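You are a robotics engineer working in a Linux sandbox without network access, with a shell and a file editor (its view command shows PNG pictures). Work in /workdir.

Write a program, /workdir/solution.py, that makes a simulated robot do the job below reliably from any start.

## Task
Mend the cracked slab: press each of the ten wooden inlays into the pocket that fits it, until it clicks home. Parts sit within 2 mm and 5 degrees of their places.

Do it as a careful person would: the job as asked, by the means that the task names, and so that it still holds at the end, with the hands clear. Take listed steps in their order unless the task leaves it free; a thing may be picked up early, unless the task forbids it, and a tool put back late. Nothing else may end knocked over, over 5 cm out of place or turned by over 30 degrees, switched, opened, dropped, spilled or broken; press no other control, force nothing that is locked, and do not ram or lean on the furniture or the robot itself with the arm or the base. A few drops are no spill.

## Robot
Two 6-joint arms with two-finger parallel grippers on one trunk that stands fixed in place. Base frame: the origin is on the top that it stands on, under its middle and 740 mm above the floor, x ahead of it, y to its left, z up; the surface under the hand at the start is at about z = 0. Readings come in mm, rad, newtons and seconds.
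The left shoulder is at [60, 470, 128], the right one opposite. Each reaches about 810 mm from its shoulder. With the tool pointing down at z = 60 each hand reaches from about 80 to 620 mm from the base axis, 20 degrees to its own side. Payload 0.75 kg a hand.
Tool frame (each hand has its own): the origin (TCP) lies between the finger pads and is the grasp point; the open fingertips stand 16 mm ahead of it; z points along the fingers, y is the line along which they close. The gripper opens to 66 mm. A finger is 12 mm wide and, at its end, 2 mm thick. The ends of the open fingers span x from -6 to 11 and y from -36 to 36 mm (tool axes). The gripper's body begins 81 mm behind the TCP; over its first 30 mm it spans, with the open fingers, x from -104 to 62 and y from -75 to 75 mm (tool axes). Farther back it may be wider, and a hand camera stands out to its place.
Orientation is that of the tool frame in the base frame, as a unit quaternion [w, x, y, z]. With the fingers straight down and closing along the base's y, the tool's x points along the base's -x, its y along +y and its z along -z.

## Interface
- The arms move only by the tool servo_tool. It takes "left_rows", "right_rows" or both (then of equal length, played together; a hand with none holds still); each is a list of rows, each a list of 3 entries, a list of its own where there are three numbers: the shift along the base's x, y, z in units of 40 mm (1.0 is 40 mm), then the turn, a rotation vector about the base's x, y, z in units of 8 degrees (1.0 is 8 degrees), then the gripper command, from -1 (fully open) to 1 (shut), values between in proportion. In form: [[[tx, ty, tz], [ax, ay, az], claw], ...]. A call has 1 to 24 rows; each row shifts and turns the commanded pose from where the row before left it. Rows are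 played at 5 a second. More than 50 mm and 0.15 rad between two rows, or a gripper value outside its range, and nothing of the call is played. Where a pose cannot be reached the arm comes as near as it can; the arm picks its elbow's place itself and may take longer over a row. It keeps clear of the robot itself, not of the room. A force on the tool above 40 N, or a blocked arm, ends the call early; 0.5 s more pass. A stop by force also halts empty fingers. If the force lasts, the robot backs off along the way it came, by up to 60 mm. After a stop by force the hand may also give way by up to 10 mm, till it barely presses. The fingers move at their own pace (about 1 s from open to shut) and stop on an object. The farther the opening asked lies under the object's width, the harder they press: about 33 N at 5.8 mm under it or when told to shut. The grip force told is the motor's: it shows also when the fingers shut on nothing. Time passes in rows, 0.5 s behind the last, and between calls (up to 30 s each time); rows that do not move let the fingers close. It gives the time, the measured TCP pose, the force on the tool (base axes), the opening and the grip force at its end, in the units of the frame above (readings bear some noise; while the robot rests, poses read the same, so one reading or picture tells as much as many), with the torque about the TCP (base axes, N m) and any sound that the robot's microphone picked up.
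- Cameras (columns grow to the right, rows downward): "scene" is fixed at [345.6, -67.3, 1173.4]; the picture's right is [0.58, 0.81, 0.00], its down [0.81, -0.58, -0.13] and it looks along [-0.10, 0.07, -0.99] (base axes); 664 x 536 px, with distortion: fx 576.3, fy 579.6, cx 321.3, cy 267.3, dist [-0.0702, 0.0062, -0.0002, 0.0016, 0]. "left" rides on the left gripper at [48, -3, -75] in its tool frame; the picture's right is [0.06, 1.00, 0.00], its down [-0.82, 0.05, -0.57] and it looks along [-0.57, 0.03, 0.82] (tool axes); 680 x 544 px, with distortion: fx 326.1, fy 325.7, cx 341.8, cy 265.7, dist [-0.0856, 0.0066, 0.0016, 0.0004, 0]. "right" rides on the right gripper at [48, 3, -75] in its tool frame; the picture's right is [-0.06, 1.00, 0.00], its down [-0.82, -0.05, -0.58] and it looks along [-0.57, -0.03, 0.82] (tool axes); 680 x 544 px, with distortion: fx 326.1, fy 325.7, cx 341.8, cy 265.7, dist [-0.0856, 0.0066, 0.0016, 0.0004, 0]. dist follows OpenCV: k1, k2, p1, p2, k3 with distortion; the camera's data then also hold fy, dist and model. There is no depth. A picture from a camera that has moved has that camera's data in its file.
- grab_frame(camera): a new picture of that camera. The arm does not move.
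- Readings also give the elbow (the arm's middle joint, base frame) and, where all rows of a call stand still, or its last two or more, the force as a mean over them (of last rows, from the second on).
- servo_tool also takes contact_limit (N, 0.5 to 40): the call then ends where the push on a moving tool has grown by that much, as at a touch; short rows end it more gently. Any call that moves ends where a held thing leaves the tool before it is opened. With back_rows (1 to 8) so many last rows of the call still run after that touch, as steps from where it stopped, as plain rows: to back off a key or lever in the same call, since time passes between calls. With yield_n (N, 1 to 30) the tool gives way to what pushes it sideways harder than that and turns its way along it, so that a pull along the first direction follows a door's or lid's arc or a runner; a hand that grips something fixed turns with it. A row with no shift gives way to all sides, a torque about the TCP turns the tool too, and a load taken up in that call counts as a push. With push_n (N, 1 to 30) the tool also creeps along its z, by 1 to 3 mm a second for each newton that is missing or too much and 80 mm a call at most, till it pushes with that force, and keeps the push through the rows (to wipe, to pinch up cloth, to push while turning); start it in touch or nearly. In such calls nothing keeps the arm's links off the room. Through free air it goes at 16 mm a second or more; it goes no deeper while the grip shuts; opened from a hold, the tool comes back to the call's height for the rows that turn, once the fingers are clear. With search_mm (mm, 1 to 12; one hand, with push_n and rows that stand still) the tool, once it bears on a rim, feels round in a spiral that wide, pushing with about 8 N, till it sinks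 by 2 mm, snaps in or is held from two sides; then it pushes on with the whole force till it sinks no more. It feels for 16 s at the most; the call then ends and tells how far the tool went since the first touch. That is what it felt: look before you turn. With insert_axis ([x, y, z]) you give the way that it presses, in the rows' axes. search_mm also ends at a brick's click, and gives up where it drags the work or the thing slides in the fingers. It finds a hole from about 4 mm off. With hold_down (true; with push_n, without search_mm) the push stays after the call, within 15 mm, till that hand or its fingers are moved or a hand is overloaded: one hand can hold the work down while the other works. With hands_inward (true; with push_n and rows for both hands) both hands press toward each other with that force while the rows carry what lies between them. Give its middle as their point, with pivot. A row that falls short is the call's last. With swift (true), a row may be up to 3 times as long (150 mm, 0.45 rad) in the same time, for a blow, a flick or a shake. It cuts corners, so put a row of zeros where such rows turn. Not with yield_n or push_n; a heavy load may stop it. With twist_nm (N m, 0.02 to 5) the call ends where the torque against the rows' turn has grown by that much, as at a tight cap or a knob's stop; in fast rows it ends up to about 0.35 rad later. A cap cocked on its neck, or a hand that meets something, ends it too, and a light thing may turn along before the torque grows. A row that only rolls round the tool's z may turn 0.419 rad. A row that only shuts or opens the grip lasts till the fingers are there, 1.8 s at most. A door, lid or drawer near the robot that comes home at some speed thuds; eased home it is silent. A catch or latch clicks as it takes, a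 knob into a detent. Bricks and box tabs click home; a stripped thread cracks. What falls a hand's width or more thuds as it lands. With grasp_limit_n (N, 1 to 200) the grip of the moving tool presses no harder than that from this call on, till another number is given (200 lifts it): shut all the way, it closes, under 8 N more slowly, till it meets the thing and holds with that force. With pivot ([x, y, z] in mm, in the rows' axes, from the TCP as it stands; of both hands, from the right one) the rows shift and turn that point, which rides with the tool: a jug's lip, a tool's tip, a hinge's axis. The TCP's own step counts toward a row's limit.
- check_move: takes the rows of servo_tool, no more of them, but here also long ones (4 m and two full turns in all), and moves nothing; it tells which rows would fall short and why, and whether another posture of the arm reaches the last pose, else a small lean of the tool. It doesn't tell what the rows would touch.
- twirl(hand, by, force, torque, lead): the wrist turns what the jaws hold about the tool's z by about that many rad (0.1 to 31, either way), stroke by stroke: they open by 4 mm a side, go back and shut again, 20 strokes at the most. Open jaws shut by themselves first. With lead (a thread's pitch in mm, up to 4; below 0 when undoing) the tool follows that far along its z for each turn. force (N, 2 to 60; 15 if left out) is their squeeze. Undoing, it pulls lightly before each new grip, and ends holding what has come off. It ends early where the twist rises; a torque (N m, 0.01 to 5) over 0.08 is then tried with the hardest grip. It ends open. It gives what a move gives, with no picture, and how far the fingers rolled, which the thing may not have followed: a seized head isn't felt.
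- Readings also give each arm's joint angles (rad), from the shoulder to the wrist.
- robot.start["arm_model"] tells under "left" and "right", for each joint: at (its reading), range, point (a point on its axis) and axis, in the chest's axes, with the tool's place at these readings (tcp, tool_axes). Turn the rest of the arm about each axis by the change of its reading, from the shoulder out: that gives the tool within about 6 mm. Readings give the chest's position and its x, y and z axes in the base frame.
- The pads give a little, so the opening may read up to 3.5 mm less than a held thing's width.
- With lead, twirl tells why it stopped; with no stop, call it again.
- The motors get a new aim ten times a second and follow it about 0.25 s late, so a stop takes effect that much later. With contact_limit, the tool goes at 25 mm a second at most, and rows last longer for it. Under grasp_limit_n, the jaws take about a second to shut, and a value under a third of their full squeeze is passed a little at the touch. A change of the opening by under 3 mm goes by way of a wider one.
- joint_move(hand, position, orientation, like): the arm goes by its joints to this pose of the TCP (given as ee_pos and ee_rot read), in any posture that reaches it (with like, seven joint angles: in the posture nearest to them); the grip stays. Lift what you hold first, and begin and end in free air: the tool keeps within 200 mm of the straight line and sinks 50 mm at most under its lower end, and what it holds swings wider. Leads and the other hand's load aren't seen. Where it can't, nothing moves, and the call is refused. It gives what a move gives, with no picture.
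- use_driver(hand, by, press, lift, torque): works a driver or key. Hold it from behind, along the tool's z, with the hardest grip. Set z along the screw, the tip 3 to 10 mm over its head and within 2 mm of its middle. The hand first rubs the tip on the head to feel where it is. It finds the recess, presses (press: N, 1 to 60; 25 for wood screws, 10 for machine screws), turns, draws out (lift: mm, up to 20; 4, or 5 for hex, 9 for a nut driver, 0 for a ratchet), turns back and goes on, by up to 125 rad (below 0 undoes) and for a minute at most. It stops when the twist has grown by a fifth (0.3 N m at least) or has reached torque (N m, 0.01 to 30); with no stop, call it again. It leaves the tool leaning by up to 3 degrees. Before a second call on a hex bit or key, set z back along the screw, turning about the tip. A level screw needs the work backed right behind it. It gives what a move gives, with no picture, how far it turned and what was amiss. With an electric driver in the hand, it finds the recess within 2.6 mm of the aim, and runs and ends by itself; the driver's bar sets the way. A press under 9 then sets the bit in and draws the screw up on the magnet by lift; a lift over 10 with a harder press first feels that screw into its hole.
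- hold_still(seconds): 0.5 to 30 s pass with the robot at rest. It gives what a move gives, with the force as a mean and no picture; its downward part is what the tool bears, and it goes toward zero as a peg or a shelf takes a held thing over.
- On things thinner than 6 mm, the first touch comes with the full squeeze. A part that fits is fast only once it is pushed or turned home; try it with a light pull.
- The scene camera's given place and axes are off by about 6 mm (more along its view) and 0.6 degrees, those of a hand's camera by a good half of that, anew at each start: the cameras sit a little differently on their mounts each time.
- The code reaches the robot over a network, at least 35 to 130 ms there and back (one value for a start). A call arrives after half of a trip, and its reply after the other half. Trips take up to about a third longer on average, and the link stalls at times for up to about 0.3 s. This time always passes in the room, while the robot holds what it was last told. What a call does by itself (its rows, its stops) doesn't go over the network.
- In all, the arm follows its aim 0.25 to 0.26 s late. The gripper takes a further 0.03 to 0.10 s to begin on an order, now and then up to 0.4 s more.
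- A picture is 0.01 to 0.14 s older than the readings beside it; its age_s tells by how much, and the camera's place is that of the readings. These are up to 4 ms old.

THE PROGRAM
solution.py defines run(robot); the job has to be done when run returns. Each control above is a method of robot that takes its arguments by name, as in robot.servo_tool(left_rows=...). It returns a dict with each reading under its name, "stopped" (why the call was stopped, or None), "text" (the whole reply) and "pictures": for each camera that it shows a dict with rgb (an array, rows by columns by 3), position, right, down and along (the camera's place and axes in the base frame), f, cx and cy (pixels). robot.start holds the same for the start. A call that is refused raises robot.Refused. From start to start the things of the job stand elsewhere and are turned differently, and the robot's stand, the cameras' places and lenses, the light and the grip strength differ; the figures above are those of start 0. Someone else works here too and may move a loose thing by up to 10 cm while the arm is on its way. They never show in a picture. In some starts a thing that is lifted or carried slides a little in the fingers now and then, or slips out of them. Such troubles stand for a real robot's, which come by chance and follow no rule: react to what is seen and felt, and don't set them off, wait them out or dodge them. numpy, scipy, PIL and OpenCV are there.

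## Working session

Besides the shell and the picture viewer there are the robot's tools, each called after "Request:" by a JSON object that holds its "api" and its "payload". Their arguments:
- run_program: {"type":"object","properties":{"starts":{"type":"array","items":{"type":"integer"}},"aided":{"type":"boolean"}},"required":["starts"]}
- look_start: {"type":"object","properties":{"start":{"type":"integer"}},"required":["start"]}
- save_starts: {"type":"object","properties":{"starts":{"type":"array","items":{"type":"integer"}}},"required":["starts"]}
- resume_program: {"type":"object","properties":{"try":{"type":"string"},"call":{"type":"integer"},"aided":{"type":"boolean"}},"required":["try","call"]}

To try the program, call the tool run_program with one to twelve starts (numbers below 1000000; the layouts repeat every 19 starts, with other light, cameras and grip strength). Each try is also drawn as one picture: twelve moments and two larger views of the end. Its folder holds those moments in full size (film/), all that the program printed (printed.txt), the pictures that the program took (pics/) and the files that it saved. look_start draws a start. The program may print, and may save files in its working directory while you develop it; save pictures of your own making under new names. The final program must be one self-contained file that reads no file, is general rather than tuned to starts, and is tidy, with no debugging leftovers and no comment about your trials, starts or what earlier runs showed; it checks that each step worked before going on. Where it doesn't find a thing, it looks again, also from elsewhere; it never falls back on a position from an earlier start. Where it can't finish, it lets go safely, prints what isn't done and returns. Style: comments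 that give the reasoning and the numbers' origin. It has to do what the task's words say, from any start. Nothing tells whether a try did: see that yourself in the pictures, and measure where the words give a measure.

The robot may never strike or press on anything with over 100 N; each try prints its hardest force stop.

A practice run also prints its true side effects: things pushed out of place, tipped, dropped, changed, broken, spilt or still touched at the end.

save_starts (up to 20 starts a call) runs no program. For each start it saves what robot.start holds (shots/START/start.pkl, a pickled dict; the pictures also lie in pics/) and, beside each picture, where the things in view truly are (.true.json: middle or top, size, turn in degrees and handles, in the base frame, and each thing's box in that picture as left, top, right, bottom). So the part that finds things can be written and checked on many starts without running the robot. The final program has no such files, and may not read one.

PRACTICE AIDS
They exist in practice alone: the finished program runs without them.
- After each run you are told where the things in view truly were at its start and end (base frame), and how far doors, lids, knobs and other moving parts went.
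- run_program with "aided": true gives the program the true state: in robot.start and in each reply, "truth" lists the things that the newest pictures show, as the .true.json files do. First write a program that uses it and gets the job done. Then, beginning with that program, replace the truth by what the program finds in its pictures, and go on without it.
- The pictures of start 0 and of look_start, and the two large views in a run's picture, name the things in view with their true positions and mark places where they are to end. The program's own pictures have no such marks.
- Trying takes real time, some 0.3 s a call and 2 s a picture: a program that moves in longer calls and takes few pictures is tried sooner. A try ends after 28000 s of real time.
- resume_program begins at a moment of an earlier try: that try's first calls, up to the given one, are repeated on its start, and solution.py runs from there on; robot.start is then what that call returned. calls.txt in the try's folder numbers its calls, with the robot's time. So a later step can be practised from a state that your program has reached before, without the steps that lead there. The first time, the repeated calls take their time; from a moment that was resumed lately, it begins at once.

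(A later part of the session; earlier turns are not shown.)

```bash
cd /workdir; cat vis.py
```

```text
import itertools
import re
from collections import Counter
from dataclasses import dataclass
from functools import cached_property, lru_cache

import cv2
import numpy as np
from scipy.interpolate import CubicSpline
from scipy.spatial import ConvexHull
from scipy.spatial.transform import Rotation

# ---------------------------------------------------------------------------
# Rigid poses: 4 x 4 matrices, mm and rad
# ---------------------------------------------------------------------------
DEG = np.pi / 180
EX, EY, EZ = np.eye(3)


def pose(shift=(0, 0, 0), turn=(0, 0, 0)):
    T = np.eye(4)
    T[:3, :3] = Rotation.from_rotvec(np.array(turn, float)).as_matrix()
    T[:3, 3] = shift
    return T


def inv(T):
    out = np.eye(4)
    out[:3, :3] = T[:3, :3].T
    out[:3, 3] = -T[:3, :3].T @ T[:3, 3]
    return out


def apply(T, points):
    return np.asarray(points, float) @ T[:3, :3].T + T[:3, 3]


def placed(poses, points):
    """The points under each of many poses."""
    return points @ poses[:, :3, :3].transpose(0, 2, 1) + poses[:, None, :3, 3]


def steps(limit, step):
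    return np.arange(-int(limit / step), int(limit / step) + 1) * step


def poses_round(x=(0,), y=(0,), z=(0,), roll=(0,), pitch=(0,), yaw=(0,)):
    """Every combination of these shifts (mm) and turns (degrees)."""
    turns = np.array([pose(turn=np.multiply(turn, DEG)) for turn in itertools.product(roll, pitch, yaw)])
    poses = np.repeat(turns[None], len(x) * len(y) * len(z), 0)
    poses[:, :, :3, 3] = np.array(list(itertools.product(x, y, z)))[:, None]
    return poses.reshape(-1, 4, 4)


def turn_of(T):
    return Rotation.from_matrix(T[:3, :3]).as_rotvec()


def six(T):
    """Shift and rotation vector of a pose, as one vector."""
    return np.r_[T[:3, 3], turn_of(T)]


def unit(v):
    return v / (np.linalg.norm(v, axis=-1, keepdims=True) + 1e-12)


# ---------------------------------------------------------------------------
# The drawing of the work, measured in rectified hand-camera pictures
# ---------------------------------------------------------------------------
INLAY_HEIGHT = 22.0
CHAMFER = 1.0
SLAB_TOP = 30.0
SLAB_HALF_LENGTH = 220.0
POCKET_DEPTH = 12.0
PROUD = INLAY_HEIGHT - POCKET_DEPTH
PLAY = 0.3            # between an inlay and its pocket, on each side


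@dataclass(frozen=True)
class Kind:
    """An inlay's shape, and its pocket's middle on the slab (x across, y along)."""
    name: str
    length: float
    width: float
    waist: float      # 0 for a round inlay
    pocket: tuple

    @property
    def round(self):
        return self.waist == 0

    def outline(self, grow=0.0):
        """Corners of the outline, anticlockwise, with the length along x."""
        if self.round:
            a = np.arange(40) * np.pi / 20
            return (self.width / 2 + grow) * np.c_[np.cos(a), np.sin(a)]
        slope = (self.width - self.waist) / self.length
        side = grow * np.hypot(1, slope)
        x, y, w = self.length / 2 + grow, self.width / 2 + side + slope * grow, self.waist / 2 + side
        return np.array([[x, y], [0, w], [-x, y], [-x, -y], [0, -w], [x, -y]])


KINDS = [
    Kind("butterfly 40", 40, 19.2, 7.9, (1.3, -128.0)),
    Kind("butterfly 56", 56, 20.2, 8.3, (2.1, -80.0)),
    Kind("butterfly 72", 72, 30.2, 12.5, (11.5, -28.0)),
    Kind("butterfly 48", 48, 24.2, 9.9, (-3.9, 23.85)),
    Kind("butterfly 80", 80, 23.3, 9.6, (-4.7, 75.75)),
    Kind("butterfly 64", 64, 27.3, 11.2, (-12.1, 129.7)),
    Kind("butterfly 88", 88, 31.3, 12.8, (3.9, 184.7)),
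    Kind("round 22", 22, 22, 0, (-40.7, -175.95)),
    Kind("round 30", 30, 30, 0, (41.1, -181.95)),
    Kind("round 16", 16, 16, 0, (63.1, 21.8)),
]

# Borders of the pale sapwood bands (x at even steps from y = -220 to 220), with
# the way towards the pale side, and those of the blue crack (y = -156 to 220).
BAND_BORDERS = [
    (1, [-93.8, -96.1, -97.6, -97.8, -96.1, -93.8, -91.6, -90.5, -90.0, -89.8, -88.7,
         -86.9, -85.6, -85.8, -87.6, -90.3, -92.6, -93.7, -93.7, -94.3, -95.1]),
    (-1, [86.9, 87.7, 88.1, 88.2, 89.5, 91.6, 94.3, 96.0, 96.1, 94.8, 93.0,
          91.8, 91.2, 90.9, 90.0, 87.8, 85.5, 83.8, 83.9, 85.6, 87.6]),
]
BAND_WIDTH = 10.0
CRACK_BORDERS = [
    (1, [-5.9, -1.5, 0.5, 0.3, -0.1, 0.8, 4.2, 7.8, 10.2, 9.2, 4.5, -0.6, -6.2,
         -7.6, -7.4, -7.2, -6.9, -10.4, -12.6, -14.5, -13.1, -7.4, -2.9, 3.1, 3.7, 2.8]),
    (-1, [-3.8, 0.5, 2.4, 2.3, 1.8, 3.2, 6.1, 10.5, 12.8, 11.9, 8.1, 1.8, -1.9,
          -4.4, -3.8, -2.2, -3.5, -4.9, -8.7, -9.7, -7.4, -3.3, 4.2, 7.5, 10.1, 9.1]),
]

# Mixes of red, green and blue that grow across an edge.
REDDER = (1.0, 0.0, 0.0)
BRIGHTER = (0.4, 0.4, 0.2)
BLUER = (-0.7, 0.0, 0.7)
GREENER = (-0.8, 0.8, 0.0)
ANY_CHANGE = (0.0, 0.0, 0.0)


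@dataclass
class Edges:
    """Points on a thing's edges, in its own frame."""
    at: np.ndarray
    along: np.ndarray
    across: np.ndarray    # towards the side where the colour mix is greater
    mix: np.ndarray
    blur: np.ndarray      # how unsure the edge's place is, in pixels

    @staticmethod
    def make(at, along, across, mix, blur=0.3):
        at = np.asarray(at, float)
        wide = [np.broadcast_to(np.asarray(v, float), at.shape) for v in (along, across, mix)]
        return Edges(at, *wide, np.full(len(at), blur))

    @staticmethod
    def line(a, b, across, mix, step=2.0, margin=1.5, blur=0.3):
        a, b = np.asarray(a, float), np.asarray(b, float)
        length = np.linalg.norm(b - a)
        s = np.linspace(margin, length - margin, max(2, int((length - 2 * margin) / step) + 1))
        return Edges.make(a + s[:, None] * unit(b - a), unit(b - a), across, mix, blur)

    @staticmethod
    def join(parts):
        return Edges(*(np.concatenate(column) for column in zip(*(vars(p).values() for p in parts))))

    def pick(self, which):
        return Edges(*(column[which] for column in vars(self).values()))

    def moved(self, T):
        R = T[:3, :3].T
        return Edges(apply(T, self.at), self.along @ R, self.across @ R, self.mix, self.blur)


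def lifted(xy, z):
    return np.c_[xy, np.full(len(xy), float(z))]


def rim(kind, grow, z, mix, step=2.0, blur=0.3):
    """The outline of an inlay or pocket at one height; 'across' points outward."""
    if kind.round:
        radius = kind.width / 2 + grow
        a = np.linspace(0, 2 * np.pi, int(2 * np.pi * radius / min(step, 1.5)), endpoint=False)
        out = lifted(np.c_[np.cos(a), np.sin(a)], 0)
        return Edges.make(radius * out + (0, 0, z), np.cross((0, 0, 1), out), out, mix, blur)
    corners = lifted(kind.outline(grow), z)
    return Edges.join([Edges.line(a, b, unit(np.cross(b - a, (0, 0, 1))), mix, step, blur=blur)
                       for a, b in zip(corners, np.roll(corners, -1, 0))])


def curve(knots, y0, y1, y, side, mix, blur):
    spline = CubicSpline(np.linspace(y0, y1, len(knots)), knots)
    along = unit(lifted(np.c_[spline(y, 1), np.ones(len(y))], 0))
    return Edges.make(lifted(np.c_[spline(y), y], 0), along, side * np.cross(along, (0, 0, 1)), mix, blur)


def slab_edges(eye, filled=()):
    """Lines on the slab's top, which is the plane z = 0 of the slab's frame."""
    parts = [rim(k, PLAY, 0, REDDER).moved(pose((*k.pocket, 0))) for k in KINDS if k not in filled]
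    y = np.arange(-215, 216, 4.0)
    for side, knots in BAND_BORDERS:
        parts.append(curve(knots, -220, 220, y, side, REDDER, 0.5))
        parts.append(curve(np.add(knots, side * BAND_WIDTH), -220, 220, y, -side, BRIGHTER, 1.5))
    y = np.array([v for v in np.arange(-150, 218, 2.5)
                  if all(abs(v - k.pocket[1]) > k.waist / 2 + 3 for k in KINDS if not k.round)])
    parts += [curve(knots, -156, 220, y, side, BLUER, 0.4) for side, knots in CRACK_BORDERS]
    for side in (-1, 1):
        # From beyond the end, its sawn face shows, and the green begins at its foot.
        end = side * SLAB_HALF_LENGTH
        z = 0 if side * eye[1] < SLAB_HALF_LENGTH else -SLAB_TOP
        parts.append(Edges.line((-82, end, z), (76, end, z), (0, side, 0), GREENER, 3.0, blur=0.5))
    return Edges.join(parts)


# ---------------------------------------------------------------------------
# Pictures, and fitting a thing's edges to them
# ---------------------------------------------------------------------------
class View:
    ray_tables = {}

    def __init__(self, picture):
        self.rgb = np.asarray(picture["rgb"]).astype(np.float32)
        self.focal = np.array([picture["f"], picture.get("fy", picture["f"])], float)
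        self.middle = np.array([picture["cx"], picture["cy"]], float)
        self.dist = np.asarray(picture.get("dist", np.zeros(5)), float)
        self.told = np.eye(4)     # the camera's pose as the robot reckons it
        self.told[:3, :3] = Rotation.from_matrix(
            np.array([picture[axis] for axis in ("right", "down", "along")]).T).as_matrix()
        self.told[:3, 3] = picture["position"]
        self.camera = self.told   # the best knowledge of that pose
        self.blocked = np.zeros(self.rgb.shape[:2], np.uint8)

    def project(self, points):
        """Pixels of points given in the camera's frame."""
        k1, k2, p1, p2, k3 = self.dist
        z = np.maximum(points[..., 2], 1.0)
        x, y = points[..., 0] / z, points[..., 1] / z
        r2 = np.minimum(x * x + y * y, 3.5)    # the lens model holds no farther out
        k = 1 + r2 * (k1 + r2 * (k2 + r2 * k3))
        return np.stack([x * k + 2 * p1 * x * y + p2 * (r2 + 2 * x * x),
                         y * k + 2 * p2 * x * y + p1 * (r2 + 2 * y * y)], -1) * self.focal + self.middle

    def pixels(self, points):
        """Pixels of points given in the base frame."""
        return self.project(apply(inv(self.camera), points))

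    @cached_property
    def rays(self):
        """Each pixel's line of sight in the camera's frame; worked out once for a lens."""
        lens = (*self.focal, *self.middle, *self.dist)
        if lens not in self.ray_tables:
            seen = (np.dstack(np.indices(self.blocked.shape)[::-1]) - self.middle) / self.focal
            ray = np.dstack([seen, np.ones(self.blocked.shape)])
            for _ in range(8):
                ray[..., :2] += seen - (self.project(ray) - self.middle) / self.focal
            self.ray_tables[lens] = ray.astype(np.float32)
        return self.ray_tables[lens]

    def ground(self, z):
        """For each pixel, the x and y where its line of sight meets a level plane."""
        rays = self.rays @ self.camera[:3, :3].T.astype(np.float32)
        return self.camera[:2, 3] + rays[..., :2] * (z - self.camera[2, 3]) / np.minimum(rays[..., 2:], -1e-3)

    def plan(self, image, middle, z, half, step=1.0):
        """A square of the picture as seen from above: rows along x, columns along y."""
        ticks = np.arange(-half, half + step / 2, step)
        x, y = np.meshgrid(middle[0] + ticks, middle[1] + ticks, indexing="ij")
        pixels = self.pixels(np.dstack([x, y, np.full_like(x, z)])).astype(np.float32)
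        return cv2.remap(image.astype(np.float32), pixels, None, cv2.INTER_LINEAR)

    @cached_property
    def colours(self):
        """Where the green table shows, and how much each pixel looks like wood.

        The table's own colour serves as white balance. Against it the woods reach
        0.3 to 0.6, or half of that in shade, and the grey robot stays under 0.1.
        """
        smooth = cv2.GaussianBlur(self.rgb, (0, 0), 0.8) + 4
        green = cv2.GaussianBlur(np.log(smooth) @ np.float32([-1, 2, -1]), (0, 0), 1)
        r, g, b = np.moveaxis(smooth - 4, -1, 0)
        glaring = (r > 248) & (r > g - 2) & (b < r - 25)    # pale wood, with its red cut off at white
        lit = (g > 51) & ~glaring
        table = lit & (green > np.percentile(green[lit], 92) - 0.15)
        r, g, b = np.moveaxis(smooth / np.median(smooth[table], 0), -1, 0)
        return table, np.maximum(r - g - 0.6 * np.maximum(b - g, 0), np.where(glaring, 0.3, -1))

    def shows(self, pixels, blocked=None, border=5):
        h, w = self.blocked.shape
        u, v = np.moveaxis(np.rint(np.clip(pixels, -1, 9999)).astype(int), -1, 0)
        inside = (u >= border) & (u < w - border) & (v >= border) & (v < h - border)
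        mask = self.blocked if blocked is None else blocked
        return inside & (mask[np.clip(v, 0, h - 1), np.clip(u, 0, w - 1)] == 0)

    def cover(self, solids, margin=0):
        """Mask of the pixels that convex solids (corners in the camera's frame) take up."""
        mask = np.zeros_like(self.blocked)
        for corners in solids:
            flat = (corners[:, :2] / np.maximum(corners[:, 2:], 1.0)).astype(np.float32)
            hull = cv2.convexHull(flat)[:, 0]
            t = np.linspace(0, 1, 8, endpoint=False)[:, None]
            border = np.concatenate([a + t * (b - a) for a, b in zip(hull, np.roll(hull, -1, 0))])
            pixels = np.clip(self.project(lifted(border, 1)), -3000, 3000)
            cv2.fillPoly(mask, [np.rint(pixels * 8).astype(np.int32)], 1, shift=3)
        if margin:
            mask = cv2.dilate(mask, cv2.getStructuringElement(cv2.MORPH_ELLIPSE, (2 * margin + 1,) * 2))
        return mask

    def lines(self, edges, T):
        """Mask of the pixels on and next to a thing's edges."""
        mask = np.zeros_like(self.blocked)
        ends = self.project(apply(T, np.stack([edges.at - 2 * edges.along, edges.at + 2 * edges.along], 1)))
        cv2.polylines(mask, list(np.rint(np.clip(ends, -3000, 3000)).astype(np.int32)), False, 1, 5)
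        return mask

    def trace(self, edges, T):
        """Pixels of the edge points, and the picture's direction across each edge."""
        pixels = self.project(apply(T, edges.at))
        along = unit(self.project(apply(T, edges.at + 0.1 * edges.along)) - pixels)
        normal = along[:, ::-1] * (1, -1)
        side = self.project(apply(T, edges.at + 0.1 * edges.across)) - pixels
        return pixels, normal * np.where((side * normal).sum(1) < 0, -1, 1)[:, None]

    def seek(self, pixels, normal, mix, reach):
        """Distance along each normal to the edge that shows there, and its contrast."""
        s = np.arange(-reach - 1.5, reach + 1.6, 0.5)
        t = np.arange(-2, 3.0)
        grid = (pixels[:, None, None] + s[None, :, None, None] * normal[:, None, None]
                + t[None, None, :, None] * (normal[:, ::-1] * (1, -1))[:, None, None])
        grid = grid.reshape(len(pixels), -1, 2).astype(np.float32)
        profile = cv2.remap(self.rgb, grid, None, cv2.INTER_CUBIC, borderMode=cv2.BORDER_REPLICATE)
        profile = profile.reshape(len(pixels), len(s), len(t), 3).mean(2)
        step = profile[:, 4:] - profile[:, :-4]
        slope = np.where(mix.any(1)[:, None], (step * mix[:, None]).sum(2),
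                         np.linalg.norm(step, axis=2) / 1.5)
        s = s[3:-3]
        before, here, after = slope[:, :-2], slope[:, 1:-1], slope[:, 2:]
        # Of the peaks, a strong one near the expected place wins.
        merit = np.where((here >= before) & (here > after), here, 0) / (1 + (s / reach) ** 2)
< truncated lines 339-581 >
......, 1])
        beside = (np.hypot(x, y) - kind.width / 2 if kind.round else
                  np.maximum(x - kind.length / 2, y - kind.waist / 2 - x * (kind.width - kind.waist) / kind.length))
        return np.maximum(beside, np.abs(points[..., 2] - INLAY_HEIGHT / 2) - INLAY_HEIGHT / 2)


SHAPES = {kind: Shape(kind) for kind in KINDS}


def fit_inlay(view, kind, prior, cov, guesses, mix, reach, hidden, blocked=None, creases=True):
    """Fit an inlay near the prior pose, from the best of some guesses (all in the camera's frame).

    The function 'hidden' tells which points lie behind other things.
    """
    def edges_at(T):
        seen_as = FLIP if inv(T)[2, 3] < INLAY_HEIGHT / 2 else np.eye(4)
        edges = SHAPES[kind].seen_from(inv(T @ seen_as)[:3, 3], mix, creases).moved(seen_as)
        return edges.pick(~hidden(apply(T, edges.at)))

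    if kind.round:    # its turn about its own axis does not show
        cov = np.linalg.inv(np.linalg.inv(cov) + np.diag([0, 0, 0, 0, 0, 1e8]))
    starts = [prior]
    if guesses is not None:
        starts += list(best_guesses(view, edges_at(prior).pick(slice(None, None, 2)), guesses, 2.5, 3, blocked))
    return best_fit(fit_edges(view, edges_at, T, prior, cov, reach, blocked) for T in starts)


def behind_slab(view, relief, points):
    """Which points (camera frame) are hidden by the slab, or by the inlays in it."""
    eye, points = view.camera[:3, 3], apply(view.camera, points)
    hidden = np.zeros(len(points), bool)
    for z in (SLAB_TOP, SLAB_TOP + PROUD):
        share = np.clip((z - points[:, 2:]) / np.maximum(eye[2] - points[:, 2:], 1), 0, 1)
        hidden |= (points[:, 2] < z - 1.5) & (relief(points + share * (eye - points)) >= z)
    return hidden


def fit_loose(view, kind, T, reach, tilt, relief):
    """Fit an inlay within so many mm sideways, and degrees of tilt, of a pose in the base frame."""
    prior = inv(view.camera) @ T
    to_own = carried(inv(T) @ pose((T @ MIDDLE)[:3, 3]))
    cov = to_own @ spread((6, 6, 3), (tilt, tilt, 6)) @ to_own.T
    nearby = poses_round(steps(reach, 2), steps(reach, 2), yaw=(-4, 0, 4))
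    guesses = inv(view.camera) @ about_middle(T, nearby) if reach else None
    # With the table all round it, only steps towards green count as its outline.
    mix, pixels = (ANY_CHANGE, 5) if relief(apply(T, SHAPES[kind].edges.at)).max() > 0 else (GREENER, 8)
    return fit_inlay(view, kind, prior, cov, guesses, mix, pixels, lambda points: behind_slab(view, relief, points))


def fit_in_pocket(view, kind, home, relief):
    """Fit an inlay that stands, perhaps cocked, at some height in its pocket."""
    prior = inv(view.camera) @ home @ pose((0, 0, 3))
    guesses = prior @ poses_round(z=steps(6, 1.5) + 3, roll=steps(24, 6), pitch=steps(24, 3) * 30 / max(kind.length, 30))
    return fit_inlay(view, kind, prior, spread((1, 1, 5), (6, 6, 0.6)), guesses, ANY_CHANGE, 4,
                     lambda points: behind_slab(view, relief, points))


def find_fallen(view, kind, xy, half, relief, explained):
    """Find an inlay in any attitude, on any ground, within so many mm of a place.

    relief gives the height of the ground under points, and the mask 'explained' covers
    the edges of known things. Each guess is lowered till it rests on the ground; the
    best ones are varied and tried again.
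    """
    _, edges, faces = prism(kind, [(-0.4, 0.4), (-0.4, INLAY_HEIGHT - 0.4)], 5.0, 4 if kind.round else 1)
    edges = edges.moved(inv(MIDDLE))
    edges.mix = 0 * edges.mix
    is_corner = (faces[:, 0] * faces[:, 1]).sum(1) < 0.5

    def weigh(poses):
        eyes = -np.einsum("nji,nj->ni", poses[:, :3, :3], poses[:, :3, 3])
        facing = np.einsum("pfk,npk->npf", faces, eyes[:, None] - edges.at) > 0
        return (facing[..., 0] != facing[..., 1]) + 0.5 * (facing.all(2) & is_corner)

    def best(poses, blur, keep):
        for part in np.array_split(poses, len(poses) // 3000 + 1):
            points = placed(part, edges.at)
            part[:, 2, 3] += (relief(points) - points[..., 2]).max(1)
        return view.camera @ best_guesses(view, edges, inv(view.camera) @ poses, blur, keep, explained, weigh)

    ticks, yaws = steps(half, 3), np.arange(0, 180, 600 / max(kind.length, 40))
    attitudes = [((0, 0, 0), (0,) if kind.round else yaws), ((np.pi / 2, 0, 0), yaws)]
    attitudes += [] if kind.round else [((0, np.pi / 2, 0), np.arange(0, 180, 20))]
    poses = np.concatenate([best(poses_round(xy[0] + ticks, xy[1] + ticks, yaw=yaws) @ pose(turn=turn), 3.5, 40)
                            for turn, yaws in attitudes])
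    random = np.random.default_rng(0)
    for mm, degrees, blur, keep in ((3, 16, 3.5, 80), (2, 8, 2.5, 40), (1, 4, 2, 8)):
        varied = np.repeat(poses, 9000 // len(poses), 0)
        turns = random.normal(0, degrees * DEG, (len(varied), 3)) * random.integers(0, 2, (len(varied), 3))
        varied[:, :3, :3] = varied[:, :3, :3] @ Rotation.from_rotvec(turns).as_matrix()
        varied[:, :2, 3] += random.normal(0, mm, (len(varied), 2))
        poses = best(np.concatenate([poses, varied]), blur, keep)

    # One picture tells a tilt poorly, so the inlay rests on a face unless a tilt fits clearly better.
    poses = poses @ inv(MIDDLE)
    free = best_fit(fit_loose(view, kind, T, 0, 8, relief) for T in poses)
    square = best_fit(fit_loose(view, kind, lowered(kind, squared(kind, T), relief), 0, 1, relief)
                      for T in (view.camera @ free.T, *poses))
    return square if square.merit > 0.8 * free.merit else free


# ---------------------------------------------------------------------------
# Finding the slab and the loose inlays
# ---------------------------------------------------------------------------
WOOD = 0.14


def seat(kind):
    """An inlay's pose in the slab's frame once it is home."""
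    return pose((*kind.pocket, -POCKET_DEPTH))


def level(T, z):
    """The pose laid flat at this height."""
    return pose((*T[:2, 3], z), (0, 0, np.arctan2(T[1, 0] - T[0, 1], T[0, 0] + T[1, 1])))


def beyond_slab(xy):
    """Roughly how far points (in the slab's frame) lie outside its outline."""
    x, y = xy[..., 0], xy[..., 1]
    low, high = (np.interp(y, np.linspace(-220, 220, len(knots)), knots) for _, knots in BAND_BORDERS)
    return np.maximum(np.maximum(low - x, x - high) - BAND_WIDTH, np.abs(y) - SLAB_HALF_LENGTH)


@lru_cache(maxsize=1)
def height_map(filled):
    """Heights above the table, at every mm from -250 to 250 in the slab's frame."""
    grid = lifted(np.indices((501, 501)).reshape(2, -1).T - 250, INLAY_HEIGHT / 2)
    heights = np.where(beyond_slab(grid) < 0, SLAB_TOP, 0)
    for kind in KINDS:
        inside = SHAPES[kind].distance(grid - (*kind.pocket, 0)) < 1
        heights[inside] += INLAY_HEIGHT * (kind in filled) - POCKET_DEPTH
    return heights.reshape(501, 501)


def edges_on_slab(eye, seated):
    """The slab's own lines and those of the inlays in it, as far as an eye sees them."""
    edges = slab_edges(eye, seated)
    for kind in seated:
        edges = edges.pick(~hides(SHAPES[kind].walls, edges.at - seat(kind)[:3, 3], eye - seat(kind)[:3, 3], 1.5))
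    for kind in seated:    # they stand proud, and have some play
        proud = SHAPES[kind].seen_from(eye - seat(kind)[:3, 3], ANY_CHANGE, creases=False).moved(seat(kind))
        proud.blur = proud.blur * 2.5
        edges = Edges.join([edges, proud.pick(proud.at[:, 2] > 1).pick(slice(None, None, 2))])
    return edges


def fit_slab(view, slab, seated, cov, guesses=None, reach=9):
    """Fit the slab near a pose in the base frame; cov is that of the camera's own pose."""
    prior = inv(view.camera) @ slab
    edges = edges_on_slab(inv(prior)[:3, 3], seated)
    starts = [prior]
    if guesses is not None:
        starts = best_guesses(view, edges.pick(slice(None, None, 4)), guesses, 3, 4)
    cov = carried(inv(prior)) @ cov @ carried(inv(prior)).T
    return best_fit(fit_edges(view, lambda _: edges, T, prior, cov, reach) for T in starts)


def locate_slab(view, seated):
    """Find the slab anywhere on the table, as an oblong of wood with no wood round it."""
    step, half, middle = 5.0, 750, np.array([350.0, 0])
    table, wood = view.colours
    evidence = view.plan(np.float32(wood > WOOD) - table, middle, SLAB_TOP, half, step)
    ticks = np.arange(-280, 281, step)
    grid = lifted(np.dstack(np.meshgrid(ticks, ticks, indexing="ij")).reshape(-1, 2), 0)
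    matches = []
    for yaw in np.arange(0, 180, 3) * DEG:
        outside = beyond_slab(apply(pose(turn=(0, 0, -yaw)), grid)).reshape(len(ticks), -1)
        template = np.float32(outside < 0) - 2 * np.float32((outside > 10) & (outside < 40))
        _, score, _, corner = cv2.minMaxLoc(cv2.matchTemplate(evidence, template, cv2.TM_CCORR))
        matches.append((score, yaw, *(middle - half - ticks[0] + step * np.array(corner[::-1]))))
    _, yaw, x, y = max(matches)
    fits = []
    for slab in (pose((x, y, SLAB_TOP), (0, 0, yaw + half_turn)) for half_turn in (0, np.pi)):
        guesses = [inv(view.camera) @ slab @ pose((dx, dy, 0), (0, 0, turn * DEG))
                   for dx, dy in itertools.product(range(-12, 13, 3), repeat=2) for turn in (-3, -1.5, 0, 1.5, 3)]
        fits.append(fit_slab(view, slab, seated, spread(12, (0.5, 0.5, 3)), guesses, 6))
    return best_fit(fits)


@dataclass(eq=False)
class Piece:
    """An inlay as last seen."""
    kind: Kind
    T: np.ndarray
    sharp: bool = True    # seen whole and from near, so that its kind is sure

    @property
    def middle(self):
        return (self.T @ MIDDLE)[:3, 3]

    @property
    def square(self):
        """Resting on a face."""
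        return squared(self.kind, self.T)[2, :3] @ self.T[2, :3] > np.cos(4 * DEG)

    @property
    def plain(self):
        """Flat on the table and, as far as is known, right way up."""
        return self.T[2, 2] > np.cos(4 * DEG) and self.T[2, 3] < 9

    def distance(self, points):
        return SHAPES[self.kind].distance(apply(inv(self.T), points))


def match_outline(view, evidence, middle, kinds):
    """The inlay and pose whose outline best covers the wood in a plan of the picture.

    The evidence is 1 on wood, -1 off it and 0 where the view is blocked.
    """
    eye, half, size = view.camera[:3, 3], len(evidence) // 2, 60

    def trial(kind, yaw):
        T = pose((*middle[:2], 0), (0, 0, yaw))
        template = np.zeros((2 * size + 1,) * 2, np.uint8)
        for solid in SHAPES[kind].solids:
            sight = apply(T, solid) - eye
            flat = eye + sight * (middle[2] - eye[2]) / sight[:, 2:] - middle + size
            hull = cv2.convexHull(np.rint(flat[:, 1::-1] * 16).astype(np.int32))
            cv2.fillConvexPoly(template, hull, 255, cv2.LINE_AA, 4)
        template = np.clip(template / np.float32(127.5) - 1, 0, 1)    # the fill spills half a pixel
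        _, score, _, (column, row) = cv2.minMaxLoc(cv2.matchTemplate(evidence, template, cv2.TM_CCORR))
        shown = (np.abs(evidence[row:, column:][:2 * size + 1, :2 * size + 1]) > 0)
        whole = (template * shown).sum() / template.sum()
        # A slight cost for size prefers the smallest inlay that explains a half-hidden blob.
        return (score - 0.03 * template.sum(), kind, yaw, whole,
                pose((row + size - half, column + size - half, 0)) @ T)

    def best(trials):
        return max(trials, key=lambda t: t[0])

    coarse = [best(trial(kind, yaw) for yaw in np.arange(0, 1 if kind.round else 180, 12) * DEG) for kind in kinds]
    score, kind, _, whole, T = best(trial(kind, yaw + turn * DEG)
                                    for _, kind, yaw, _, _ in sorted(coarse, key=lambda t: -t[0])[:3]
                                    for turn in (-6, -3, 0, 3, 6))
    return kind, T, score / np.maximum(evidence, 0).sum(), whole


def find_pieces(view, slab, borders, kinds):
    """The loose inlays that a picture shows on the table."""
    table, wood = view.colours
    ground = view.ground(INLAY_HEIGHT / 2)
    hidden = (view.blocked > 0) | (ground < borders[0] + 30).any(2) | (ground > borders[1] - 30).any(2)
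    for z in (0, SLAB_TOP / 2, SLAB_TOP):
        hidden |= beyond_slab((view.ground(z) - slab[:2, 3]) @ slab[:2, :2]) < 5
    count, labels = cv2.connectedComponents(np.uint8((wood > WOOD) & ~hidden))
    pieces = []
    for label in np.flatnonzero(np.bincount(labels.ravel()) > 15)[1:]:
        blob = labels == label
        middle = np.r_[ground[blob].mean(0), INLAY_HEIGHT / 2]
        near = cv2.dilate(np.uint8(blob), np.ones((5, 5))) > 0
        ring = (cv2.dilate(np.uint8(blob), np.ones((13, 13))) > 0) & ~near
        if table[ring].mean() < 0.25 or np.ptp(ground[blob], axis=0).max() > 150:
            continue    # not on the table, or too large
        # Half-way between the table's colour and the inlay's lies its true border.
        share = np.clip((wood / np.percentile(wood[blob], 60) - 0.45) * 4, -1, 1)
        evidence = view.plan(np.where(hidden, 0, np.where(near, share, -1)), middle, middle[2], 85)
        if cv2.erode(np.uint8(evidence > 0), np.ones((5, 5))).sum() < 25:
            continue    # a speck, or a sliver of the slab
        kind, T, likeness, whole = match_outline(view, evidence, middle, kinds)
        near_by = np.linalg.norm(middle - view.camera[:3, 3]) < 330
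        pieces.append(Piece(kind, T, near_by and whole > 0.9 and likeness > 0.75))
    return pieces


def find_strays(view, slab, known):
    """Middles of the patches of wood, on the slab or against it, that no known inlay explains.

    With the slab's dark heartwood as white balance, twice the red less the blue is
    1.6 or more on all four woods of the inlays, and stays under 1.3 on the slab.
    """
    beyond = [beyond_slab((view.ground(z) - slab[:2, 3]) @ slab[:2, :2]) for z in (0, SLAB_TOP / 2, SLAB_TOP)]
    pixel = (view.camera[2, 3] - SLAB_TOP) / view.focal[0]    # mm
    free = view.blocked == 0
    for piece in known:
        free &= SHAPES[piece.kind].cover(view, inv(view.camera) @ piece.T, int(2.5 / pixel) + 1) == 0
    heart = free & (beyond[2] < -2 * BAND_WIDTH - 3)    # within the bark and the sapwood
    odd = free & (view.colours[1] > WOOD) & (np.min(beyond, 0) > 4) & (np.min(beyond, 0) < 45)
    if heart.any():
        smooth = cv2.GaussianBlur(view.rgb, (0, 0), 1 / pixel) + 4
        odd |= heart & ((smooth / np.median(smooth[heart], 0)) @ (2, 0, -1) > 1.4)
    odd = cv2.morphologyEx(np.uint8(odd), cv2.MORPH_OPEN, np.ones((int(3 / pixel) + 1,) * 2))
    view.odd = odd  # dev
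    count, labels = cv2.connectedComponents(cv2.dilate(odd, np.ones((int(20 / pixel),) * 2)))
    blobs = sorted(((labels == label) & (odd > 0) for label in range(1, count)), key=lambda blob: -blob.sum())
    on_slab, on_table = view.ground(SLAB_TOP + INLAY_HEIGHT / 2), view.ground(INLAY_HEIGHT / 2)
    return [(on_slab if heart[blob].any() else on_table)[blob].mean(0) for blob in blobs if blob.sum() * pixel ** 2 > 30]
```

```bash
cd /workdir; sed -n 335,585p vis.py
```

```text
        s = s[3:-3]
        before, here, after = slope[:, :-2], slope[:, 1:-1], slope[:, 2:]
        # Of the peaks, a strong one near the expected place wins.
        merit = np.where((here >= before) & (here > after), here, 0) / (1 + (s / reach) ** 2)
        i, k = np.arange(len(pixels)), merit.argmax(1)
        a, b, c = before[i, k], here[i, k], after[i, k]
        shift = np.clip(0.25 * (a - c) / np.minimum(a - 2 * b + c, -1e-6), -0.25, 0.25)
        return s[k] + shift, np.where(merit[i, k] > 0, b, 0)


@dataclass
class Fit:
    T: np.ndarray         # the thing's pose in the camera's frame
    share: float          # of the edge points in view, those that lie on an edge
    count: int            # the number of these

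    @property
    def merit(self):
        return self.share * self.count


def best_fit(fits):
    return max(fits, key=lambda fit: fit.merit)


def carried(T):
    """Takes a small shift and turn, given in a frame T, to the frame that T is given in."""
    R = T[:3, :3]
    out = np.zeros((6, 6))
    out[:3, :3] = out[3:, 3:] = R
    out[:3, 3:] = np.cross(T[:3, 3], R.T).T
    return out


def spread(mm, degrees):
    """Covariance of a shift and a turn with these standard deviations."""
    return np.diag(np.r_[np.broadcast_to(mm, 3), np.broadcast_to(degrees, 3) * DEG] ** 2)


def fit_edges(view, edges_at, T, prior, prior_cov, reach, blocked=None):
    """Move a thing from the pose T until its edges lie on those in the picture.

    The edges are sought within so many pixels at first, and ever nearer as the pose
    comes to rest. The prior pose (with its covariance in the thing's frame) decides
    what they leave open.
    """
    prior_info = np.linalg.inv(prior_cov)
    rounds = 0
    while True:
        edges = edges_at(T)
        edges = edges.pick(view.shows(view.project(apply(T, edges.at)), blocked))
        if len(edges.at) < 8:
            return Fit(T, 0.0, 0)
        stride = len(edges.at) // 300 + 1 if reach > 3 else 1
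        edges = edges.pick(slice(None, None, stride))
        pixels, normal = view.trace(edges, T)
        distance, contrast = view.seek(pixels, normal, edges.mix, reach)
        found = pixels + distance[:, None] * normal
        trust = np.clip((contrast - 2.5) / 8, 0, 1)    # grain alone reaches about 3 levels

        def miss(T):
            return ((found - view.project(apply(T, edges.at))) * normal).sum(1)

        for _ in range(3):
            r = miss(T)
            J = np.array([(r - miss(T @ pose(d[:3], d[3:]))) / d.sum()
                          for d in np.diag([1e-2] * 3 + [1e-4] * 3)]).T
            # Neighbouring points share their errors, so each counts as a third.
            scale = np.maximum(edges.blur * 1.5, reach / 4)
            weight = stride * trust / (1 + (r / scale) ** 2) / edges.blur ** 2 / 3
            info = J.T @ (J * weight[:, None]) + prior_info
            step = np.linalg.solve(info, J.T @ (weight * r) + prior_info @ six(inv(T) @ prior))
            T = T @ pose(step[:3], step[3:])
        rounds += 1
        if rounds == 4 or np.percentile(np.abs(miss(T) - distance), 95) < reach / 10:
            if reach <= 1.5:
                good = (np.abs(miss(T)) < 0.5 + edges.blur) & (trust > 0.1)
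                return Fit(T, float(good.mean()), int(good.sum()))
            reach, rounds = max(reach * 0.55, 1.5), 0


def best_guesses(view, edges, guesses, blur, keep, blocked=None, weigh=None):
    """Of many poses, those that lay the edges along steps of the right colour."""
    smooth = cv2.GaussianBlur(view.rgb, (0, 0), blur)
    gx, gy = (cv2.Sobel(smooth, cv2.CV_32F, *d, ksize=3) * blur / 8 for d in ((1, 0), (0, 1)))
    h, w = view.blocked.shape
    guesses = np.asarray(guesses)
    signed = edges.mix.any(1)
    scores = []
    for poses in np.array_split(guesses, len(guesses) // 300 + 1):
        pixels = view.project(placed(poses, edges.at))
        normal = unit(view.project(placed(poses, edges.at + edges.along)) - pixels)[..., ::-1] * (1, -1)
        if signed.any():
            side = view.project(placed(poses, edges.at + edges.across)) - pixels
            normal *= np.sign((side * normal).sum(-1, keepdims=True))
        u = np.clip(np.rint(pixels[..., 0]), 0, w - 1).astype(int)
        v = np.clip(np.rint(pixels[..., 1]), 0, h - 1).astype(int)
        across = gx[v, u] * normal[..., :1] + gy[v, u] * normal[..., 1:]
        along = gx[v, u] * normal[..., 1:] - gy[v, u] * normal[..., :1]
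        a = np.where(signed, (across * edges.mix).sum(-1), np.linalg.norm(across, axis=-1))
        b = np.where(signed, np.abs((along * edges.mix).sum(-1)), np.linalg.norm(along, axis=-1))
        weight = view.shows(pixels, blocked) * (1 if weigh is None else weigh(poses))
        scores.append((weight * (a - b) / (np.hypot(a, b) + 4)).sum(1))
    return guesses[np.argsort(-np.concatenate(scores))[:keep]]


def walls_of(corners):
    """The planes that bound a convex solid."""
    return np.unique(ConvexHull(corners).equations.round(6), axis=0)


def hides(solids, points, eye, grow):
    """Which points are hidden from the eye by convex solids (as walls), grown by so much."""
    hidden = np.zeros(len(points), bool)
    for walls in solids:
        depth = points @ walls[:, :3].T + walls[:, 3] - grow
        rate = (eye - points) @ walls[:, :3].T
        t = -depth / np.where(np.abs(rate) < 1e-9, 1e-9, rate)
        hidden |= np.maximum(np.where(rate < 0, t, 0).max(1), 0) < np.where(rate >= 0, t, 1).min(1)
    return hidden


# ---------------------------------------------------------------------------
# The fingers, as the hand's camera sees them
# ---------------------------------------------------------------------------
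TIP = np.array([2.8, 0.0, 16.0])    # the middle between the fingertips, in the tool's frame


def finger_edges(opening):
    """Each finger's three straight borders, fitted to pictures at two openings."""
    parts = []
    for side in (-1, 1):
        def at(x, out, z):
            return x, side * (opening / 2 + out), z
        parts += [Edges.line(at(7.65, 2.4, 16), at(15.9, 18.9, -24), (0, 0, 1), BRIGHTER, 2.5),
                  Edges.line(at(7.65, 0, 16), at(-2.1, 0, 16), (0, -side, 0), BRIGHTER, 0.7, 2.0),
                  Edges.line(at(-2.1, 0, 16), at(-20.5, 5.1, -34), (0, -side, 0), BRIGHTER, 3.0, 2.5)]
    return Edges.join(parts)


def finger_solids(opening):
    """Convex hulls round the fingers and their roots, in the tool's frame."""
    blade = [(7.65, 0, 16), (7.65, 2.4, 16), (-2.1, 0, 16), (-2.1, 2.4, 16),
             (22.5, 32, -56), (22.5, 4, -56), (-32, 8.3, -65), (-32, 35, -65)]
    root = [(x, y, z) for x, z in ((24, -40), (31, -52), (31, -72), (-32, -72)) for y in (5, 45)]
    return [(np.array(solid) + (0, opening / 2, 0)) * (1, side, 1)
            for solid in (blade, root) for side in (-1, 1)]


def find_mount(view, nominal, opening):
    """The camera's true pose on the hand, from where the fingers show."""
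    edges = finger_edges(opening)
    shifts = itertools.product(np.arange(-12, 12.1, 2), repeat=3)
    guesses = best_guesses(view, edges, [inv(nominal) @ pose(s) for s in shifts], 3, 3)
    at_camera = carried(pose(nominal[:3, 3]))
    cov = at_camera @ spread(3.5, 0.3) @ at_camera.T
    return best_fit(fit_edges(view, lambda _: edges, T, inv(nominal), cov, 9) for T in guesses)


# ---------------------------------------------------------------------------
# Inlays: the frame lies in the middle of the underside, x along the length
# ---------------------------------------------------------------------------
MIDDLE = pose((0, 0, INLAY_HEIGHT / 2))
FLIP = MIDDLE @ pose(turn=(np.pi, 0, 0)) @ inv(MIDDLE)    # it looks the same either way up, but clicks only one way


def about_middle(T, moves):
    """An inlay's pose after moves that are given in the base's axes, about its middle."""
    middle = pose((T @ MIDDLE)[:3, 3])
    return middle @ moves @ inv(middle) @ T


def faces_of(kind, near):
    """The directions in an inlay's frame that can point up as it rests; a round one rolls to suit."""
    return [EZ, -EZ] + ([unit(near * (1, 1, 0) + 1e-6 * EX)] if kind.round else [EX, -EX, EY, -EY])


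def turned_up(direction):
    """The least turn that makes a direction point up."""
    return pose(turn=Rotation.align_vectors([EZ], [direction])[0].as_rotvec())


def squared(kind, T):
    """The pose turned about its middle onto the nearest face."""
    up = max(faces_of(kind, T[2, :3]), key=lambda face: face @ T[2, :3])
    return about_middle(T, turned_up(T[:3, :3] @ up))


def lowered(kind, T, relief):
    """The pose moved up or down till it rests on the ground, whose height relief gives."""
    points = apply(T, SHAPES[kind].edges.at)
    return pose((0, 0, (relief(points) - points[:, 2]).max())) @ T


def prism(kind, levels, step, every=1):
    """Corners and edges of a stack of outlines, and the normals of the two faces at each edge point."""
    rings = np.array([lifted(kind.outline(grow)[::every], z) for grow, z in levels])
    ahead = np.roll(rings, -1, 1)
    up = np.tile((0, 0, 1.0), (1, rings.shape[1], 1))
    faces = np.concatenate([-up, unit(np.cross(ahead - rings, np.roll(rings, -1, 0) - rings))[:-1], up])
    parts, sides = [], []

    def add(a, b, face, other):
        length = np.linalg.norm(b - a)
        parts.append(Edges.line(a, b, face + other, GREENER, step, min(step, length / 4)))
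        sides.append(np.tile([face, other], (len(parts[-1].at), 1, 1)))

    wall = len(levels) // 2
    for i in range(rings.shape[1]):
        for level in range(len(levels)):
            add(rings[level, i], ahead[level, i], faces[level, i], faces[level + 1, i])
        if kind.round or rings[0, i, 0] != 0:
            add(rings[wall - 1, i], rings[wall, i], faces[wall, i - 1], faces[wall, i])
    return rings.reshape(-1, 3), Edges.join(parts), np.concatenate(sides)


class Shape:
    """An inlay as a prism with chamfered ends, and those of its edges that an eye sees."""

    def __init__(self, kind):
        self.kind = kind
        levels = [(-CHAMFER, 0), (0, CHAMFER), (0, INLAY_HEIGHT - CHAMFER), (-CHAMFER, INLAY_HEIGHT)]
        self.corners, self.edges, self.faces = prism(kind, levels, 1.2)
        self.is_shoulder = np.isclose(self.edges.at[:, 2], INLAY_HEIGHT - CHAMFER)
        self.solids = [self.corners] if kind.round else [self.corners[side * self.corners[:, 0] >= 0]
                                                         for side in (-1, 1)]
        self.walls = [walls_of(solid) for solid in self.solids]

    def seen_from(self, eye, mix=GREENER, creases=True):
        sight = eye - self.edges.at
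        facing = np.einsum("nfk,nk->nf", self.faces, sight) > 0
        border = facing[:, 0] != facing[:, 1]
        # Where a side shows below the top, the chamfer between them is one broad step.
        crease = facing.all(1) & self.is_shoulder & creases
        edges = Edges(self.edges.at + crease[:, None] * 0.3 * (np.array([0, 0, 1]) - self.faces[:, 0]),
                      self.edges.along, self.edges.across,
                      np.where(border[:, None], mix, ANY_CHANGE), np.where(border, 0.35, 1.2))
        # One wing may hide the other.
        return edges.pick((border | crease) & (self.kind.round | ~hides(self.walls, edges.at, eye, -0.35)))

    def cover(self, view, T, margin=0):
        return view.cover([apply(T, solid) for solid in self.solids], margin)

    def distance(self, points):
        """Roughly how far points, in the inlay's frame, lie outside it."""
        kind = self.kind
        x, y = np.abs(points[..., 0]), np.abs(points[..., 1])
        beside = (np.hypot(x, y) - kind.width / 2 if kind.round else
                  np.maximum(x - kind.length / 2, y - kind.waist / 2 - x * (kind.width - kind.waist) / kind.length))
        return np.maximum(beside, np.abs(points[..., 2] - INLAY_HEIGHT / 2) - INLAY_HEIGHT / 2)
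```

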